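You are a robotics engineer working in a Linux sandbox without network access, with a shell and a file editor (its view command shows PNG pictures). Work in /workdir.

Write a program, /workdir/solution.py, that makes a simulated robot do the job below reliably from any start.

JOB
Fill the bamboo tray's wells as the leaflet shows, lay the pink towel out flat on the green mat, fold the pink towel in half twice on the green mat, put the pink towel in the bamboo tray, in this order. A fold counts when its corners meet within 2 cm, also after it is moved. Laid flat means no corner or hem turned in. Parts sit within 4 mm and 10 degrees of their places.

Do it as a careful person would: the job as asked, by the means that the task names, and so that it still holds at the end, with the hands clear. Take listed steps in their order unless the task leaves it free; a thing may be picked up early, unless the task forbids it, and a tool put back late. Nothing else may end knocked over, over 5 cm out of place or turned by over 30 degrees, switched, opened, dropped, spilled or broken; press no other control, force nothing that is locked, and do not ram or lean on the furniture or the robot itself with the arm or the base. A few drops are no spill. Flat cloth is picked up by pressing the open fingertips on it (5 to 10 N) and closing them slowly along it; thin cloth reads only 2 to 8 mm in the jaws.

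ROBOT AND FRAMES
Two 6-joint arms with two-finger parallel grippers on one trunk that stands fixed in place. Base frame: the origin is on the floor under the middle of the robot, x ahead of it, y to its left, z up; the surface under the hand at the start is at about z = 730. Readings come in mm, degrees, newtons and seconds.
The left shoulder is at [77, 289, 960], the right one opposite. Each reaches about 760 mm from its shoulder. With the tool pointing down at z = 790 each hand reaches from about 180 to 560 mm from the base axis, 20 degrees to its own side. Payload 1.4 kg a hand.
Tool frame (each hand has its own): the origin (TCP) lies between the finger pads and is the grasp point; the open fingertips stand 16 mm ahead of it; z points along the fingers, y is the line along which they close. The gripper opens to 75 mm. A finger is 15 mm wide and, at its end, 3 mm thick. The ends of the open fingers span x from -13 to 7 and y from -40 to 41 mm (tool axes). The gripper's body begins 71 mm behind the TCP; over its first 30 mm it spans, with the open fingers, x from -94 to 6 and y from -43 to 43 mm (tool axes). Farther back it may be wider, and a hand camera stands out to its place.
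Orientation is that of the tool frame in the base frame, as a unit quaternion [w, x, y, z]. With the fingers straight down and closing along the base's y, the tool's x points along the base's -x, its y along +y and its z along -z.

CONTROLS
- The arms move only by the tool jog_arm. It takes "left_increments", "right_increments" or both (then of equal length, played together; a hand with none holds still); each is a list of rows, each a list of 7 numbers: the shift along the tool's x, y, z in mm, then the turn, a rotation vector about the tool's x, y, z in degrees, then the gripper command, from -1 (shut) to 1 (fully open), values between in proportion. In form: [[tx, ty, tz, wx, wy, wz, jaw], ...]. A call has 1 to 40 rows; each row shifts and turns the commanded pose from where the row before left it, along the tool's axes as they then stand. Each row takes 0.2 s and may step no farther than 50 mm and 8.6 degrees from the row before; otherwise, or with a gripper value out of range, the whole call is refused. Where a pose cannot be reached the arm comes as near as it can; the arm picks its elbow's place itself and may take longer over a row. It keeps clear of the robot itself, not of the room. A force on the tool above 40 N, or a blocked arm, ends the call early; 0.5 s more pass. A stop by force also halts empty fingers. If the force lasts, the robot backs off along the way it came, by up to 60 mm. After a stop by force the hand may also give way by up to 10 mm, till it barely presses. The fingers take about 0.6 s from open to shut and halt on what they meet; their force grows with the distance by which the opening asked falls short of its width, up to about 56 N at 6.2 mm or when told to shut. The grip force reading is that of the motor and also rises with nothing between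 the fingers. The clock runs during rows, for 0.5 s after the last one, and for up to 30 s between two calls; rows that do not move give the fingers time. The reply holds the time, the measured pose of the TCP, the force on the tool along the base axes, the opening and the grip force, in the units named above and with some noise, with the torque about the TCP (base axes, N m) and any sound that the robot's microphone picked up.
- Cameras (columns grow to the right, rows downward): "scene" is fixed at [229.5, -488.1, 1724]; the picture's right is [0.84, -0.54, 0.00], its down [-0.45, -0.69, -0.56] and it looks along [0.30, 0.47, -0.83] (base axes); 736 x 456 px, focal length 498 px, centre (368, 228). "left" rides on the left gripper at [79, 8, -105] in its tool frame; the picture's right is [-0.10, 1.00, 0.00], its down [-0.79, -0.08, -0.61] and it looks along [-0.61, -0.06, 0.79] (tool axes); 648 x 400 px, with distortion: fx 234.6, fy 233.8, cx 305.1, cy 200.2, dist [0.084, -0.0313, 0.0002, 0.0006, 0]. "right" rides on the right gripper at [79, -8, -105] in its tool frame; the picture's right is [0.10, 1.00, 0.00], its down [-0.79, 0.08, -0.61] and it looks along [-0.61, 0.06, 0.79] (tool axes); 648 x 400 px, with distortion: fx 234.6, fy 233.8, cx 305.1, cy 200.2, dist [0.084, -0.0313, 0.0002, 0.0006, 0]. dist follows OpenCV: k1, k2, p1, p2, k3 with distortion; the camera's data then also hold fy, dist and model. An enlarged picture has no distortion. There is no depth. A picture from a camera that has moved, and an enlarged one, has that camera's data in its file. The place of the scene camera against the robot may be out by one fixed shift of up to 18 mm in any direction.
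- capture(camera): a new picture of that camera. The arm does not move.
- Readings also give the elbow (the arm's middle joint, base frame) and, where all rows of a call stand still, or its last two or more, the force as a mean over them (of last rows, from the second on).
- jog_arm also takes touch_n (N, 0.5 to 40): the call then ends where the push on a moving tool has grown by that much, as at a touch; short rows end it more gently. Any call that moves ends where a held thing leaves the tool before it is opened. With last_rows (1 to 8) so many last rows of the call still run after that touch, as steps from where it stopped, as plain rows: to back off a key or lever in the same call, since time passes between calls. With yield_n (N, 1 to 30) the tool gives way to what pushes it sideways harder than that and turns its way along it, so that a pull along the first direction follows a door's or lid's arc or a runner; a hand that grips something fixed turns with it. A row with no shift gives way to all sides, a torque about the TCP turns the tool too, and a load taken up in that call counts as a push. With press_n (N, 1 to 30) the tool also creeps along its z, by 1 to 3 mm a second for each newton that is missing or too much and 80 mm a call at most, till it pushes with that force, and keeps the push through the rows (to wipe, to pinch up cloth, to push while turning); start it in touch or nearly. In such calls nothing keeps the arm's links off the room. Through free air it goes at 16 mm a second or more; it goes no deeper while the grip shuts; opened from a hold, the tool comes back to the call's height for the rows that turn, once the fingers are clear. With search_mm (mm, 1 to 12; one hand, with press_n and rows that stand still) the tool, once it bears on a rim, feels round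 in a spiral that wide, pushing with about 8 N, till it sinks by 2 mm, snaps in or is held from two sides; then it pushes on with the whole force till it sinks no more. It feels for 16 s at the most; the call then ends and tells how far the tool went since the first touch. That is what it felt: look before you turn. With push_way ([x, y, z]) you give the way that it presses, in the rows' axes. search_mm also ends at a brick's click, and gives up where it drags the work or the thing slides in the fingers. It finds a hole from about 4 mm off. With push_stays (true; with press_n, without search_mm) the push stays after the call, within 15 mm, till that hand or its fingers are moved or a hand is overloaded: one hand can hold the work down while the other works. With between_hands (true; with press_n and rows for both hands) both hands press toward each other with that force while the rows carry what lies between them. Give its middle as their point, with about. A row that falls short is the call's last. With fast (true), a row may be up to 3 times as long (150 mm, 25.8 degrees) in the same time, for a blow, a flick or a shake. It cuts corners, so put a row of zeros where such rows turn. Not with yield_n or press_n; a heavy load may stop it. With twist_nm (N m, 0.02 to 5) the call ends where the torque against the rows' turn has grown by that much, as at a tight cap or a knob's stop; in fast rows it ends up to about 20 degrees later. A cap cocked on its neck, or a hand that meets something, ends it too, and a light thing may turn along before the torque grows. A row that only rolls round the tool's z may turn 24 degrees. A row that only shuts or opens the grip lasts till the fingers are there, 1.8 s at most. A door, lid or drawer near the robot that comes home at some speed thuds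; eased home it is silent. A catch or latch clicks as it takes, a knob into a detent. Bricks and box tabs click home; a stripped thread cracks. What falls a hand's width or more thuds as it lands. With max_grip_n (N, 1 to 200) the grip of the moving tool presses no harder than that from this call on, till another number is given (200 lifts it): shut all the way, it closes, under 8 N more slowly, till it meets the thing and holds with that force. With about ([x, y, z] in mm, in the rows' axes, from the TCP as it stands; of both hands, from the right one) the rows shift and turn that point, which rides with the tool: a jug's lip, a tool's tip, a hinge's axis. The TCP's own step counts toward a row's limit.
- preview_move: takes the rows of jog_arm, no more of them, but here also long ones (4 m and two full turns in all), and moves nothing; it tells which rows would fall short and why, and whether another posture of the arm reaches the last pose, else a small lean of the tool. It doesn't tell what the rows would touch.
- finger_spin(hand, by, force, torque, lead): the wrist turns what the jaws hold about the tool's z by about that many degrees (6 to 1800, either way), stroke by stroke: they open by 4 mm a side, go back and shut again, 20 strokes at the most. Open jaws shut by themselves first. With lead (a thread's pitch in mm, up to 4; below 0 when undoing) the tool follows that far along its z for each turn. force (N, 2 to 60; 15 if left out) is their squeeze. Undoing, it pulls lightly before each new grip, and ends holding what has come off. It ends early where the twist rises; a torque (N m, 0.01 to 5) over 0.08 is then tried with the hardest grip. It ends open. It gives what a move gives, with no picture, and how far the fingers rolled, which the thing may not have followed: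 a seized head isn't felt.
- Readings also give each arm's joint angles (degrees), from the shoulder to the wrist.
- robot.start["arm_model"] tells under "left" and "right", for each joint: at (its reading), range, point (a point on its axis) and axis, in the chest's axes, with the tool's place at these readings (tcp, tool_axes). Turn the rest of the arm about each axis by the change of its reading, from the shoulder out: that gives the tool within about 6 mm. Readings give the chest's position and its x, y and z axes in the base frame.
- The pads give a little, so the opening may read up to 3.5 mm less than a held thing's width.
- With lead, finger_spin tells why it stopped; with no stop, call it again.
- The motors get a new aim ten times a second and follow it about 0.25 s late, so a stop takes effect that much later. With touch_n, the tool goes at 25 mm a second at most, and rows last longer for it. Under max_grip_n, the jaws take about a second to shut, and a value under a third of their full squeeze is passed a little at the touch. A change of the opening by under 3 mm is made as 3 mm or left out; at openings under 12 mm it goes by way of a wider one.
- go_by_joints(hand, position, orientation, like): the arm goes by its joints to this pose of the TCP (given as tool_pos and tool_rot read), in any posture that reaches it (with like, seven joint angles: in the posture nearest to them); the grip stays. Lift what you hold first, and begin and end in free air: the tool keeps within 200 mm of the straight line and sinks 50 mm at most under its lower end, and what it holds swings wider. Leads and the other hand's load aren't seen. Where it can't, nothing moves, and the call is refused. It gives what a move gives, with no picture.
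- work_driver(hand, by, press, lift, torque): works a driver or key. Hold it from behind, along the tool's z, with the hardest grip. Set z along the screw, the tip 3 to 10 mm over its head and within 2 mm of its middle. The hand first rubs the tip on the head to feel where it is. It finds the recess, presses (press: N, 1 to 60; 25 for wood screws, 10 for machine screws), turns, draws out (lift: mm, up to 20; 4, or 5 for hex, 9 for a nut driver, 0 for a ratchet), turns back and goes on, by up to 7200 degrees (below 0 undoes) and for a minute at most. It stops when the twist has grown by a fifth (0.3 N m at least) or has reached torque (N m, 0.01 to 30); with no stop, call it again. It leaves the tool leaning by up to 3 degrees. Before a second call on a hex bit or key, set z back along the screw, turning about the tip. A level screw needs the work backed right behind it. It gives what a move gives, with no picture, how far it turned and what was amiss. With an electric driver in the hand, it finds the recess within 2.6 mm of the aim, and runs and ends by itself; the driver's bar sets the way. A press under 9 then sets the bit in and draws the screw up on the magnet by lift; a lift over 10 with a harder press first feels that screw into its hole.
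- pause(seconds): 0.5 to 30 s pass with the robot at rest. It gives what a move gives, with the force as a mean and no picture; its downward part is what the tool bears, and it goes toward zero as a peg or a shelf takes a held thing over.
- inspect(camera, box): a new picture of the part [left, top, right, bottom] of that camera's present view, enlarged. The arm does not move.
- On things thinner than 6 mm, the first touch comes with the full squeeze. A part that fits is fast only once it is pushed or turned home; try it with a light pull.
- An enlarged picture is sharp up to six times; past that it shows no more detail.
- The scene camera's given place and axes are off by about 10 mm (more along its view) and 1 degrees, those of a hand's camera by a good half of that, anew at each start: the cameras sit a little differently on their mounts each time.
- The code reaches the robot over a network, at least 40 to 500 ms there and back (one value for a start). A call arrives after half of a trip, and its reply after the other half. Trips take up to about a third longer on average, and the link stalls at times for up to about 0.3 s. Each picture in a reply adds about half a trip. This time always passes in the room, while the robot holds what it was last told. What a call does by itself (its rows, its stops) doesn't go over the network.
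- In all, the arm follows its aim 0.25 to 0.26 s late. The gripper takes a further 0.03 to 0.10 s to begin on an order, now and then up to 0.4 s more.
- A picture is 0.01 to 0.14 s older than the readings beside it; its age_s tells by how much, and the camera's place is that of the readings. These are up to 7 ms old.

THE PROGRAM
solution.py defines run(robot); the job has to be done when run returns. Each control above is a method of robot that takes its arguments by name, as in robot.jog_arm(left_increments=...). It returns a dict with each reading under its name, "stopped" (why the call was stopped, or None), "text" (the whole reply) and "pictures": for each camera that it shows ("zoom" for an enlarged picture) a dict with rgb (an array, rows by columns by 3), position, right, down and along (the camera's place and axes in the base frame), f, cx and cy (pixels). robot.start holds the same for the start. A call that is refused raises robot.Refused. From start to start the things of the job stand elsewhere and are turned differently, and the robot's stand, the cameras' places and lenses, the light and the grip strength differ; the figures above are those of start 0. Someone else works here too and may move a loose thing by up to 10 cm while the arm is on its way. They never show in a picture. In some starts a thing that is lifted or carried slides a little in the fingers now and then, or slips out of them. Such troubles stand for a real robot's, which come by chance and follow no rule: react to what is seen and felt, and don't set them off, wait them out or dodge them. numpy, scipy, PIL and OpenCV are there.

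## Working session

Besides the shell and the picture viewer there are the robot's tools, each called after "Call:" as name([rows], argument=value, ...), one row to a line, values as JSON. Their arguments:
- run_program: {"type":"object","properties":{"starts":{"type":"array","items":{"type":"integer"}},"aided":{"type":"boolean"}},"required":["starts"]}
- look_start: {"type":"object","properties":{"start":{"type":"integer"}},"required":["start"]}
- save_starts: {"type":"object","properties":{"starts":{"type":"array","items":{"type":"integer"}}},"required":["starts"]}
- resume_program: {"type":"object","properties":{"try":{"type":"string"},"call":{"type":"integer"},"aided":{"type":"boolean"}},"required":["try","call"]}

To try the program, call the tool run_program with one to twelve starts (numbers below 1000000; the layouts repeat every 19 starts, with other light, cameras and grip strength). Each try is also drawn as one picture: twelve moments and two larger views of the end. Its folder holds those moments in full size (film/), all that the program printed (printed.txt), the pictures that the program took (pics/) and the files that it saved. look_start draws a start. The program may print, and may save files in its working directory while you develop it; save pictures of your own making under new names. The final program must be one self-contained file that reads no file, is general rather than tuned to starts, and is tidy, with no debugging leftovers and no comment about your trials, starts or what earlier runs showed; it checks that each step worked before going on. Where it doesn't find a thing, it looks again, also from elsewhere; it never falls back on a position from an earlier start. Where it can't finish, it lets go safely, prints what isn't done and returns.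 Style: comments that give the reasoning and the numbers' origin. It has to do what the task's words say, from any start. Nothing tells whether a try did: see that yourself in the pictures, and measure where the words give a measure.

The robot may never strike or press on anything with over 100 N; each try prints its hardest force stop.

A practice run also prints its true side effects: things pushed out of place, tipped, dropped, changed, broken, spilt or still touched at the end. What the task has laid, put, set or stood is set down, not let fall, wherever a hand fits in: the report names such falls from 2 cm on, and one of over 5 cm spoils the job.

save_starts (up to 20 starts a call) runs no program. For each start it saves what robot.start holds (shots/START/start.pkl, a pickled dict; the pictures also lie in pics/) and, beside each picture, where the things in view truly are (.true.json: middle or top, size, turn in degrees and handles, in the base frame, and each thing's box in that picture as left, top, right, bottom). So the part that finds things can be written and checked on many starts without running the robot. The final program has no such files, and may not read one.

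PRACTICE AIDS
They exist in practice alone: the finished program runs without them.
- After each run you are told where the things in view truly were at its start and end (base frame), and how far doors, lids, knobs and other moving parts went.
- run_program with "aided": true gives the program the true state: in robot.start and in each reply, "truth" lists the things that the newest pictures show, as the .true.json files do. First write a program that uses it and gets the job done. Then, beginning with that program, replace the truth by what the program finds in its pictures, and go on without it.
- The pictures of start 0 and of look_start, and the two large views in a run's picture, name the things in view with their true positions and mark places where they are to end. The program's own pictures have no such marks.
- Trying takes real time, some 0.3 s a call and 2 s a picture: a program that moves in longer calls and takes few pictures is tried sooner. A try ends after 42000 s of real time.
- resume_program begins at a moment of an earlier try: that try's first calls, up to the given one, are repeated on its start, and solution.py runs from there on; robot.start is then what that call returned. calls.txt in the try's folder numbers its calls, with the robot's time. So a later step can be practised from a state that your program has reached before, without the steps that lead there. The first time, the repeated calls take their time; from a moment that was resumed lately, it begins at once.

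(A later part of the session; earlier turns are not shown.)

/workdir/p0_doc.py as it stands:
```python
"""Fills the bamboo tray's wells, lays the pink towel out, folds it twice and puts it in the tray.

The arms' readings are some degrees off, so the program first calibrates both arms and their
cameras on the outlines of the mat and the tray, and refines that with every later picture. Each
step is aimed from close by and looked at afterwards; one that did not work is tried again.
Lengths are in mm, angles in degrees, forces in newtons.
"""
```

```bash
cd /workdir && ls && wc -l p*.py solution.py && cat build.py
```

```text
before_wrap.txt
build.py
cm.py
cv.py
dev.py
devhead.py
ends.py
ends113.py
ends115.py
exp.py
exp_flat1.py
exp_flip.py
exp_fold.py
exp_full.py
exp_head.txt
exp_hem.py
exp_lay.py
exp_open.py
exp_prev.py
exp_put.py
exp_put2.py
exp_relay.py
exp_samp.py
exphead.py
exphead_104.txt
final_112.txt
final_113.txt
final_115.txt
fit0.py
fl.py
flats.pkl
flips.pkl
flips_old.pkl
gd.py
heaps.pkl
judge.py
kv.py
last
layouts.pkl
lg
lib.py
lint.py
montage.py
mv.py
off.py
old_exphead.txt
old_p5.txt
p0_doc.py
p1_base.py
p2_111.txt
p2_see.py
p3_112.txt
p3_move.py
p4_104.txt
p4_parts.py
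p5_104.txt
p5_109.txt
p5_111.txt
p5_towel.py
p6_094.txt
p6_095.txt
p6_101.txt
p6_102.txt
p6_103.txt
p6_104.txt
p6_105.txt
p6_106.txt
p6_108.txt
p6_109.txt
p6_110.txt
p6_111.txt
p6_112.txt
p6_113.txt
p6_cloth.py
p9_112.txt
p9_run.py
pics
poses.pkl
poses13.pkl
ps.py
qs.py
queue.txt
runs
shots
show.py
sol_082_dev.py
solution.py
start0
strips.pkl
t1.py
t10.py
t100.py
t101.py
t102.py
t103.py
t104.py
t105.py
t106.py
t107.py
t108.py
t109.py
t11.py
t110.py
t111.py
t112.py
t113.py
t114.py
t12.py
t13.py
t14.py
t15.py
t16.py
t17.py
t18.py
t19.py
t2.py
t20.py
t21.py
t22.py
t23.py
t24.py
t25.py
t26.py
t27.py
t28.py
t29.py
t3.py
t30.py
t31.py
t32.py
t33.py
t34.py
t35.py
t36.py
t37.py
t38.py
t39.py
t4.py
t40.py
t41.py
t42.py
t43.py
t44.py
t45.py
t46.py
t47.py
t48.py
t49.py
t5.py
t50.py
t51.py
t52.py
t53.py
t54.py
t55.py
t56.py
t57.py
t58.py
t59.py
t6.py
t60.py
t61.py
t62.py
t63.py
t64.py
t65.py
t66.py
t67.py
t68.py
t69.py
t7.py
t70.py
t71.py
t72.py
t73.py
t74.py
t75.py
t76.py
t77.py
t78.py
t79.py
t8.py
t80.py
t81.py
t82.py
t83.py
t84.py
t85.py
t86.py
t87.py
t88.py
t89.py
t9.py
t90.py
t91.py
t92.py
t93.py
t94.py
t95.py
t96.py
t97.py
t98.py
t99.py
t_stats.py
tipf.pkl
v
wells.py
xlib.py
     7 p0_doc.py
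   143 p1_base.py
   477 p2_see.py
   407 p3_move.py
   519 p4_parts.py
   289 p5_towel.py
   756 p6_cloth.py
    28 p9_run.py
    14 ps.py
  2564 solution.py
  5204 total
import sys,glob,re
mode=sys.argv[1] if len(sys.argv)>1 else 'dev'
parts=sorted(glob.glob('p[1-8]_*.py'))
body=''.join(open(p).read() for p in parts)
if mode=='final':
    src=open('p0_doc.py').read()+body+open('p9_run.py').read()
    src=''.join(l for l in src.splitlines(True) if not l.rstrip().endswith('# DEV'))
else:
    src=open('devhead.py').read()+body+open('exphead.py').read()+open('p9_run.py' if mode=='dev' else mode).read()
    src+='''
_run=run
def run(robot):
    try: _run(robot)
    except Exception as e: note(_tb.format_exc()); print('EXC',repr(e)[:200])
    finally: finish()
'''
open('solution.py','w').write(src); compile(src,'solution.py','exec')
open('lib.py','w').write('def note(*a):\n    if VERBOSE[0]: print(*a)\nVERBOSE=[0]\ndef keep(*a,**k): pass\n'+body)
```

```bash
cd /workdir && cat p2_see.py
```

```text
# ---------------------------------------------------------------------------------------------
# Pictures and colours
# ---------------------------------------------------------------------------------------------

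# Hulls in tool axes that hold a shut finger and the gripper's body as its own camera sees them.
FINGER_HULL = np.array([(8, -2, 18), (8, 6, 18), (-13, 6, 18), (8, -3, -71), (-94, -3, -71),
                        (8, 35, -60), (-40, 43, -60)], float)
BODY_HULL = np.array([(x, y, z) for x in (-94, 12) for y in (-62, 62) for z in (-62, -100)], float)


class Picture:
    """A picture, with the best known place and axes (right, down, along) of its camera."""

    def __init__(self, data, hand=None):
        self.rgb = cv2.GaussianBlur(np.asarray(data["rgb"], np.float32), (0, 0), 0.6)
        self.focal = vec(data["f"], data.get("fy", data["f"]))
        self.centre = vec(data["cx"], data["cy"])
        self.dist = data.get("dist")
        u, _, vt = np.linalg.svd(np.stack([data["right"], data["down"], data["along"]], 1))
        self.place, self.axes = vec(*data["position"]), u @ vt
        self.hand = hand
        self.size = vec(self.rgb.shape[1], self.rgb.shape[0])

    def project(self, points):
        """Pixels of the points; what is behind or far beside the camera lands off the picture."""
        local = (points - self.place) @ self.axes
        xy = local[..., :2] / np.maximum(local[..., 2:], 1e-3)
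        if self.dist is not None:
            k1, k2 = self.dist[:2]
            r2 = np.minimum((xy**2).sum(-1, keepdims=True), 2.9)  # the polynomial folds beyond
            xy = xy * (1 + k1 * r2 + k2 * r2**2)
        return np.clip(xy * self.focal + self.centre, -1e4, 1e4)

    def holds(self, pixels, margin=2):
        return ((pixels > margin) & (pixels < self.size - 1 - margin)).all(-1)

    def sample(self, pixels):
        """Colours at an array of pixels (two leading axes); black off the picture."""
        pixels = pixels.astype(np.float32)
        return cv2.remap(self.rgb, pixels[..., 0], pixels[..., 1], cv2.INTER_LINEAR)

    def colours(self, points):
        return self.sample(self.project(points))

    def hand_mask(self, opening):
        """The pixels that the hand's own fingers and body may cover at this opening."""
        mask = np.zeros(self.rgb.shape[:2], np.uint8)
        finger = FINGER_HULL + Y * opening / 2
        for hull in (finger, finger * (1, -1, 1), BODY_HULL):
            pixels = self.project(self.tool[0] + hull @ self.tool[1].T)
            cv2.fillConvexPoly(mask, cv2.convexHull(np.int32(pixels.round())), 1)
        return mask > 0


def chroma(rgb):
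    """ln(R/G), ln(B/G) and brightness. The ratios hardly change with the light: about
    (-0.3, -0.07) on the mat, (0.25, -0.5) on bamboo, (0.4, 0.13) on the towel and (0, -0.06) on
    the table, each give or take 0.08. The 6 added tames the grain in dark places."""
    rgb = rgb + 6
    return np.log(rgb[..., 0] / rgb[..., 1]), np.log(rgb[..., 2] / rgb[..., 1]), rgb.max(-1)


def is_mat(rgb):
    red, blue, light = chroma(rgb)
    return ramp(red, -0.07, -0.16) * ramp(blue, 0.25, 0.12) * ramp(light, 22, 40)


def is_wood(rgb):
    red, blue, light = chroma(rgb)
    return ramp(red, 0.03, 0.12) * ramp(blue, -0.2, -0.32) * ramp(light, 18, 32)


def is_pale(rgb):
    red, blue, light = chroma(rgb)
    return ramp(abs(red), 0.16, 0.1) * ramp(abs(blue + 0.07), 0.25, 0.17) * ramp(light, 60, 95)


def is_pink(rgb):
    red, blue, light = chroma(rgb)
    return (ramp(red, 0.08, 0.18) * ramp(blue, -0.14, -0.05) * ramp(red - blue, -0.08, 0.02)
            * ramp(light, 22, 36))


def gain(brighter, darker):
    return brighter.sum(-1) / (darker.sum(-1) + 1)


def mat_border(inside, outside):
    return is_mat(inside) * is_pale(outside) * ramp(gain(outside, inside), 1.05, 1.25)


def is_woody(rgb):
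    """A laxer is_wood for places known to be on the tray, whose varnish may glare."""
    red, blue, light = chroma(rgb)
    return ramp(red - blue, 0.16, 0.26) * ramp(blue, -0.08, -0.15) * ramp(light, 18, 32)


def tray_border(inside, outside):
    return is_woody(inside) * np.maximum(is_mat(outside), is_pale(outside) * (1 - is_woody(outside)))


def well_border(inside, outside):
    return (is_woody(outside) * ramp(gain(outside, inside), 1.12, 1.4)
            * ramp(chroma(inside)[1], -0.05, -0.2))


def find_borders(picture, pixels, normals, reach, border):
    """Searches along each outward normal, `reach` pixels either way, for the sharpest step whose
    two sides suit `border`. Gives which were found and how far out, to a part of a pixel."""
    steps = np.arange(-math.ceil(reach.max()) - 4, math.ceil(reach.max()) + 4.1, 0.5)
    line = picture.sample(pixels[:, None] + normals[:, None] * steps[None, :, None])
    inside, outside = (line[:, 2:-14] + line[:, 4:-12]) / 2, (line[:, 14:-2] + line[:, 12:-4]) / 2
    steps = steps[8:-8]
    suits = border(inside, outside) * (abs(steps) <= reach[:, None])
    slope = ((line[:, 9:-7] - line[:, 7:-9]) * unit(outside - inside)).sum(-1)
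    score = suits * np.maximum(slope, 0) * (1 - 0.3 * abs(steps) / reach[:, None])
    best, rows = np.clip(score.argmax(1), 1, len(steps) - 2), np.arange(len(pixels))
    before, peak, after = (slope[rows, best + k] for k in (-1, 0, 1))
    shift = np.clip(0.5 * (before - after) / np.minimum(before - 2 * peak + after, -1e-6), -1, 1)
    return (suits[rows, best] > 0.4) & (score[rows, best] > 0), steps[best] + 0.5 * shift


def outline_normals(picture, outline):
    """Pixels and outward unit normals of outline rows (point, tangent, inward direction)."""
    pixels = picture.project(outline[:, 0])
    tangent = picture.project(outline[:, 0] + outline[:, 1]) - pixels
    inward = picture.project(outline[:, 0] + outline[:, 2]) - pixels
    normals = unit(tangent[:, ::-1] * (-1, 1))
    return pixels, normals * np.where((normals * inward).sum(1) > 0, -1, 1)[:, None]


class Plan:
    """A grid on the table. Rows run along x and columns along y."""

    def __init__(self, low, high, cell):
        self.low, self.cell = vec(*low[:2]), cell
        xs, ys = (np.arange(low[k], high[k], cell) for k in (0, 1))
        self.xy = np.stack(np.meshgrid(xs, ys, indexing="ij"), -1)

    def points(self, z):
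        return np.concatenate([self.xy, np.full(self.xy.shape[:2] + (1,), z)], -1)

    def view(self, picture, z):
        return picture.colours(self.points(z))

    def share(self, pictures, z, tests):
        """For each colour test, its share of the votes that all the tests get in a cell. The
        robot's own black parts pass no test, so what they hide counts for nothing."""
        views = [self.view(picture, z) for picture in pictures]
        votes = [sum(test(view) for view in views) for test in tests]
        return [(v / np.maximum(sum(votes), 1)).astype(np.float32) for v in votes]

    def best_placement(self, layers, radius, yaws):
        """The (x, y, yaw) at which a pattern fits best, and its score in square millimetres.
        `layers` pairs a map with a function of (u, v) that weighs it around that place."""
        offsets = np.arange(-(radius // self.cell), radius // self.cell + 1) * self.cell
        dx, dy = np.meshgrid(offsets, offsets, indexing="ij")
        best = (None, -np.inf)
        for yaw in yaws:
            c, s, _ = toward(yaw)
            u, v = c * dx + s * dy, c * dy - s * dx
            score = sum(cv2.filter2D(layer, -1, weight(u, v).astype(np.float32),
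                                     borderType=cv2.BORDER_CONSTANT) for layer, weight in layers)
            cell = np.unravel_index(score.argmax(), score.shape)
            if score[cell] * self.cell**2 > best[1]:
                best = (vec(*self.xy[cell], yaw), score[cell] * self.cell**2)
        return best


def in_box(u, v, half_u, half_v):
    return 1.0 * ((abs(u) <= half_u) & (abs(v) <= half_v))


# ---------------------------------------------------------------------------------------------
# The mat and the tray, as measured in enlarged pictures. The tray's frame has u along the row of
# wells, from the first to the square one, and v from its middle toward the wells.
# ---------------------------------------------------------------------------------------------

MAT_HALF = (300.0, 440.0)
TRAY_HALF = (100.0, 165.0)
TRAY_FLOOR_Z, TRAY_RIM_Z, RACK_Z = 735.0, 749.0, 755.5  # the rack is the strip with the wells
WELL_FLOOR_Z = 738.0
RACK_FROM_V, WELL_V = 107.0, 136.0
WELL_U = (-77.5, -37.5, 2.5, 42.5, 80.7)
WELL_RADIUS, SQUARE_WELL_HALF = 16.8, 13.5
LEAFLET_HALF = 210.0


def straight(start, end, inward, spacing):
    start, end = vec(*start), vec(*end)
    count = max(2, int(length(end - start) / spacing))
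    points = start + (end - start) * (np.arange(count)[:, None] + 0.5) / count
    return np.stack(np.broadcast_arrays(points, unit(end - start), vec(*inward)), 1)


def circle(centre, radius, count):
    out = np.array([toward(a) for a in np.arange(count) * 360 / count])
    return np.stack([centre + radius * out, np.cross(Z, out), -out], 1)


def mat_outline():
    u, v = MAT_HALF
    return np.vstack([straight((s * u, -v, MAT_Z), (s * u, v, MAT_Z), -s * X, 10) for s in (-1, 1)]
                     + [straight((-u, s * v, MAT_Z), (u, s * v, MAT_Z), -s * Y, 10)
                        for s in (-1, 1)])


def tray_outline(eye):
    """From outside a wall its foot bounds the tray in the picture, from inside its top does."""
    u, v = TRAY_HALF
    parts = []
    for s in (-1, 1):
        rim, rack = (MAT_Z, MAT_Z) if s * eye[0] > u else (TRAY_RIM_Z, RACK_Z)
        parts += [straight((s * u, -v + 2, rim), (s * u, RACK_FROM_V - 12, rim), -s * X, 8),
                  straight((s * u, RACK_FROM_V + 2, rack), (s * u, v - 2, rack), -s * X, 5)]
        z = MAT_Z if s * eye[1] > v else RACK_Z if s > 0 else TRAY_RIM_Z
        parts.append(straight((2 - u, s * v, z), (u - 2, s * v, z), -s * Y, 6))
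    return np.vstack(parts)


def wells_outline(numbers):
    rims = [circle(vec(u, WELL_V, RACK_Z), WELL_RADIUS, 20) for u in WELL_U[:4]]
    middles = vec(WELL_U[4], WELL_V, RACK_Z) + SQUARE_WELL_HALF * np.array([X, -X, Y, -Y])
    rims.append(np.vstack([straight(middle - 11 * along, middle + 11 * along, inward, 4) for
                           middle, along, inward in zip(middles, (Y, Y, X, X), (-X, X, -Y, Y))]))
    return np.array(rims)[sorted(numbers)].reshape(-1, 3, 3)


def placed(outline, pose):
    moved = outline @ turn(Z * pose[2]).T
    moved[:, 0, :2] += pose[:2]
    return moved


TABLE = Plan((60, -800), (1000, 800), 5)  # all that the arms could reach, and the mat beyond it


def find_mat(pictures, yaws):
    """The rectangle that holds all the green and has bare table just outside. Dark floor is
    grainy and may pass for green here and there, so specks are opened away."""
    mat, pale, _, _ = TABLE.share(pictures, MAT_Z, (is_mat, is_pale, is_wood, is_pink))
    green = ndimage.binary_opening(mat > 0.6, np.ones((3, 3))).astype(np.float32)
    half_u, half_v = MAT_HALF

    def within(u, v):
        return in_box(u, v, half_u, half_v)

    def around(u, v):
        return in_box(u, v, half_u + 20, half_v + 20) - within(u, v)

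    def edge(u, v):
        return within(u, v) - in_box(u, v, half_u - 20, half_v - 20)

    return TABLE.best_placement([(green, within), (pale, around), (mat, edge)], 550, yaws)[0]


def find_tray(pictures):
    """The tray's rectangle: bamboo within, mat or table around. Which end has the wells is
    left open."""
    mat, pale, wood, _ = TABLE.share(pictures, 742, (is_mat, is_pale, is_wood, is_pink))
    half_u, half_v = TRAY_HALF

    def within(u, v):
        return in_box(u, v, half_u, half_v)

    def around(u, v):
        return in_box(u, v, half_u + 30, half_v + 30) - within(u, v)

    pose, score = TABLE.best_placement(
        [(wood - mat - 0.5 * pale, within), (mat + 0.5 * pale - wood, around)],
        240, range(0, 180, 3))
    return pose if score > 0.45 * 4 * half_u * half_v else None


def find_leaflet(pictures):
    """The foot of the standing leaflet: mat before it, and beyond it (+u) paper instead."""
    mat, pale, wood, _ = TABLE.share(pictures, MAT_Z, (is_mat, is_pale, is_wood, is_pink))
    green = cv2.morphologyEx(mat, cv2.MORPH_CLOSE, np.ones((3, 3)))
    before_far_edge = ndimage.binary_fill_holes(cv2.dilate(green, np.ones((1, 110))) > 0.5)
    paper = (pale + 0.3 * wood - mat) * before_far_edge
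    pose, score = TABLE.best_placement(
        [(green, lambda u, v: in_box(u + 17.5, v, 15, LEAFLET_HALF)),
         (paper.astype(np.float32), lambda u, v: in_box(u - 17.5, v, 15, LEAFLET_HALF))],
        230, range(-40, 41, 2))
    return pose if score > 0.5 * 120 * LEAFLET_HALF else None


def find_fingertips(pictures):
    """Pixels of the two open fingertips in pictures of one and the same part of a hand camera's
    view. The fingers stay put while the room moves, so only they are dark and grey in all of them.
    Too low a threshold loses a lit finger and too high a one adds shadows to it; a true tip stays
    where it is over many thresholds. Gives the possible pairs, the steadiest first."""
    light = np.mean([p.rgb.max(-1) + np.ptp(p.rgb, axis=-1) for p in pictures], 0)
    light = cv2.GaussianBlur(light, (0, 0), 1.0)
    middle, tips = light.shape[1] // 2, []
    for first, half in ((0, light[:, :middle]), (middle, light[:, middle:])):
        found = [(0, 0)]
        for level in np.geomspace(12, 200, 65):
            labels, _ = ndimage.label(half < level)
            if labels[-3].any():
                rows, cols = np.nonzero(labels == np.bincount(labels[-3][labels[-3] > 0]).argmax())
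                found.append((first + cols[rows < rows.min() + 4].mean(), rows.min() - 0.5))
        found = np.array(found)
        agree = (length(found[:, None] - found) < 2.5) & (found[:, 1] > 5)
        tips.append([])
        while agree.sum(1).max() >= 4:
            same = agree[agree.sum(1).argmax()].copy()
            tips[-1].append((same.sum(), found[same].mean(0)))
            agree[:, same] = False
    pairs = sorted(itertools.product(*tips), key=lambda pair: -pair[0][0] * pair[1][0])
    return [np.array([first, second]) for (_, first), (_, second) in pairs]


# ---------------------------------------------------------------------------------------------
# Calibration. The readings are degrees off and the cameras sit up to 2 cm off their places, so
# one Kalman filter follows these errors together with the mat and the tray. Every picture adds
# the edges it shows.
# ---------------------------------------------------------------------------------------------

class Calibration:
    # Per hand: joint offsets, the camera's shift and turn on its mount, and the joints' play at
    # the latest picture. The spreads are those that fitting many views of the mat gives.
    SPREAD = vec(1, 1, 1, 1.2, 2, 3, 7, 7, 12, 0.6, 0.6, 0.6, 0.1, 0.12, 0.15, 0.25, 0.25, 0.25)
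    FIRST = {"left": 0, "right": 18}
    MAT, TRAY = slice(36, 39), slice(39, 42)
    # The corner of an open fingertip that shows uppermost in the hand's camera, in tool axes.
    TIPS = np.array([(7.0, -39.0, 15.0), (7.0, 39.0, 15.0)])

    def __init__(self, start):
        self.state = np.zeros(42)
        self.state[self.TRAY] = (-5000, 0, 0)  # out of all pictures until it is found
        self.cov = np.diag(np.r_[self.SPREAD, self.SPREAD, np.ones(6)] ** 2)
        self.empty_wells = set(range(len(WELL_U)))  # a filled well's rim is hidden
        self.mount = {}
        for hand in HANDS:
            camera = Picture(start["pictures"][hand])
            axes = from_quaternion(start[hand + "_tool_rot"])
            self.mount[hand] = ((camera.place - start[hand + "_tool_pos"]) @ axes,
                                axes.T @ camera.axes)

    @property
    def mat(self):
        return self.state[self.MAT]

    @property
    def tray(self):
        return self.state[self.TRAY]

    def offsets(self, hand, state=None):
        mine = (self.state if state is None else state)[self.FIRST[hand]:]
        return mine[:6] + mine[12:18]

    def camera_in_tool(self, hand, state=None):
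        mine = (self.state if state is None else state)[self.FIRST[hand]:]
        place, axes = self.mount[hand]
        return place + axes @ mine[6:9], axes @ turn(mine[9:12])

    def take(self, data, hand):
        """A Picture from a hand's camera, with the joint angles that its stated place implies."""
        picture = Picture(data, hand)
        place, axes = self.mount[hand]
        tool = picture.axes @ axes.T
        picture.joints = inverse(hand, picture.place - tool @ place, tool)
        self.pose(picture)
        return picture

    def pose(self, picture, state=None):
        """Gives the picture the camera and tool pose that the state implies."""
        picture.tool = forward(picture.hand, picture.joints + self.offsets(picture.hand, state))
        place, axes = self.camera_in_tool(picture.hand, state)
        picture.place = picture.tool[0] + picture.tool[1] @ place
        picture.axes = picture.tool[1] @ axes

    def forget(self, part, spread, value=None):
        """Starts a part of the state afresh, with no ties to the rest."""
        self.cov[part, :] = self.cov[:, part] = 0
        self.cov[part, part] = np.diag(vec(*spread) ** 2)
        if value is not None:
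            self.state[part] = value

    def loosen_tray(self, distance=0.7):
        """The tray is light, so since the last picture it may have been nudged by this much."""
        self.cov[self.TRAY, self.TRAY] += np.diag((distance * vec(1, 1, 0.3)) ** 2)

    def _slopes(self, picture, state, measure):
        """A measure of the picture and its derivatives by the state."""
        first = self.FIRST[picture.hand]
        self.pose(picture, state)
        value = measure(state)
        slopes = np.zeros((len(value), len(state)))
        for k in [*range(first, first + 12), *range(36, 42)]:
            nudged = state.copy()
            nudged[k] += 0.01
            self.pose(picture, nudged)
            slopes[:, k] = (measure(nudged) - value) / 0.01
        slopes[:, first + 12:first + 18] = slopes[:, first:first + 6]
        self.pose(picture, state)
        return value, slopes

    def fit_fingertips(self, picture, tips):
        """Places the camera on its mount so that the fingertips show where they were seen."""
        def misfit(_):
            return (picture.project(picture.tool[0] + self.TIPS @ picture.tool[1].T) - tips).ravel()

        state, prior = self.state.copy(), np.linalg.inv(self.cov)
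        noise = 0.4 * picture.focal[0] / 140  # 0.4 mm at the fingertips' distance
        for _ in range(4):
            value, slopes = self._slopes(picture, state, misfit)
            cov = np.linalg.inv(prior + slopes.T @ slopes / noise**2)
            state -= cov @ (slopes.T @ value / noise**2 + prior @ (state - self.state))
        change = state - self.state
        if change @ prior @ change > 20:  # chance gives that once in 2000 times
            return False
        self.state, self.cov = state, cov
        return True

    def _edges(self, picture, state, widest):
        """The outline points found in the picture within `widest` pixels of where the state puts
        them: which outline each is on, how far off it is, how far it was sought, and its slopes."""
        self.pose(picture, state)
        outlines = [mat_outline(), tray_outline(from_base(state[self.TRAY], picture.place)),
                    wells_outline(self.empty_wells)]
        kinds = np.repeat(range(3), [len(o) for o in outlines])

        def rows(s):
            return np.vstack([placed(o, s[part]) for o, part
                              in zip(outlines, (self.MAT, self.TRAY, self.TRAY))])

        now = rows(state)
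        pixels, normals = outline_normals(picture, now)
        _, slopes = self._slopes(picture, state,
                                 lambda s: (picture.project(rows(s)[:, 0]) * normals).sum(1))
        spread = np.sqrt(((slopes @ self.cov) * slopes).sum(1))
        # Never more than 60 mm away, or the leaflet's foot would pass for the mat's far edge.
        limit = abs(((picture.project(now[:, 0] + 60 * now[:, 2]) - pixels) * normals).sum(1))
        reach = np.clip(np.minimum(3.5 * spread, limit), 3, widest)
        # The wells look alike, so they wait until the search cannot stray to the next one.
        usable = picture.holds(pixels, 4) & ((kinds < 2) | (widest <= 6))
        found, shift = np.zeros(len(kinds), bool), np.zeros(len(kinds))
        for kind, border in enumerate((mat_border, tray_border, well_border)):
            some = usable & (kinds == kind)
            if some.any():
                found[some], shift[some] = find_borders(picture, pixels[some], normals[some],
                                                        reach[some], border)
        return kinds[found], shift[found], reach[found], slopes[found]

    def observe(self, *pictures):
        """Fits the outlines of the mat, the tray and the wells to whole pictures, and keeps what
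        that teaches if it is plausible. Gives how many points of each outline fitted. One picture
        is fitted finely; several at once are for a start from afar, and share one play."""
        for first in {self.FIRST[picture.hand] for picture in pictures}:
            self.forget(slice(first + 12, first + 18), self.SPREAD[12:], 0)
        state, prior = self.state.copy(), np.linalg.inv(self.cov)
        single = len(pictures) == 1
        # Neighbouring points err together, hence 1.5 pixels a point though each is good to 0.2.
        noise, fit = (1.5, 1.0) if single else (5.0, 2.0)
        for widest in (45, 25, 12, 6, 3, 3) if single else (45, 45, 30, 20, 12, 6, 4):
            kinds, shift, reach, slopes = map(np.concatenate, zip(
                *[self._edges(picture, state, widest) for picture in pictures]))
            step, scale = np.zeros(len(state)), np.maximum(reach / 6, 0.6 * fit)
            for softer in (4, 2, 1, 1):  # points far off (shadows, things in front) count little
                weight = 1 / (1 + ((shift - slopes @ step) / (softer * scale)) ** 2) / noise**2
                cov = np.linalg.inv(prior + slopes.T @ (slopes * weight[:, None]))
                step = cov @ (slopes.T @ (weight * shift) - prior @ (state - self.state))
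            state += step
        fitted = np.bincount(kinds[abs(shift - slopes @ step) < fit], minlength=3)
        change = state - self.state
        note("observe", len(pictures), fitted, len(kinds), round(change @ prior @ change, 1))  # DEV
        if change @ prior @ change < (60 if single else 120) and fitted.sum() >= 0.65 * len(kinds):
            self.state, self.cov = state, (cov + cov.T) / 2
        else:
            fitted[:] = 0
        for picture in pictures:
            self.pose(picture)
        return fitted
```

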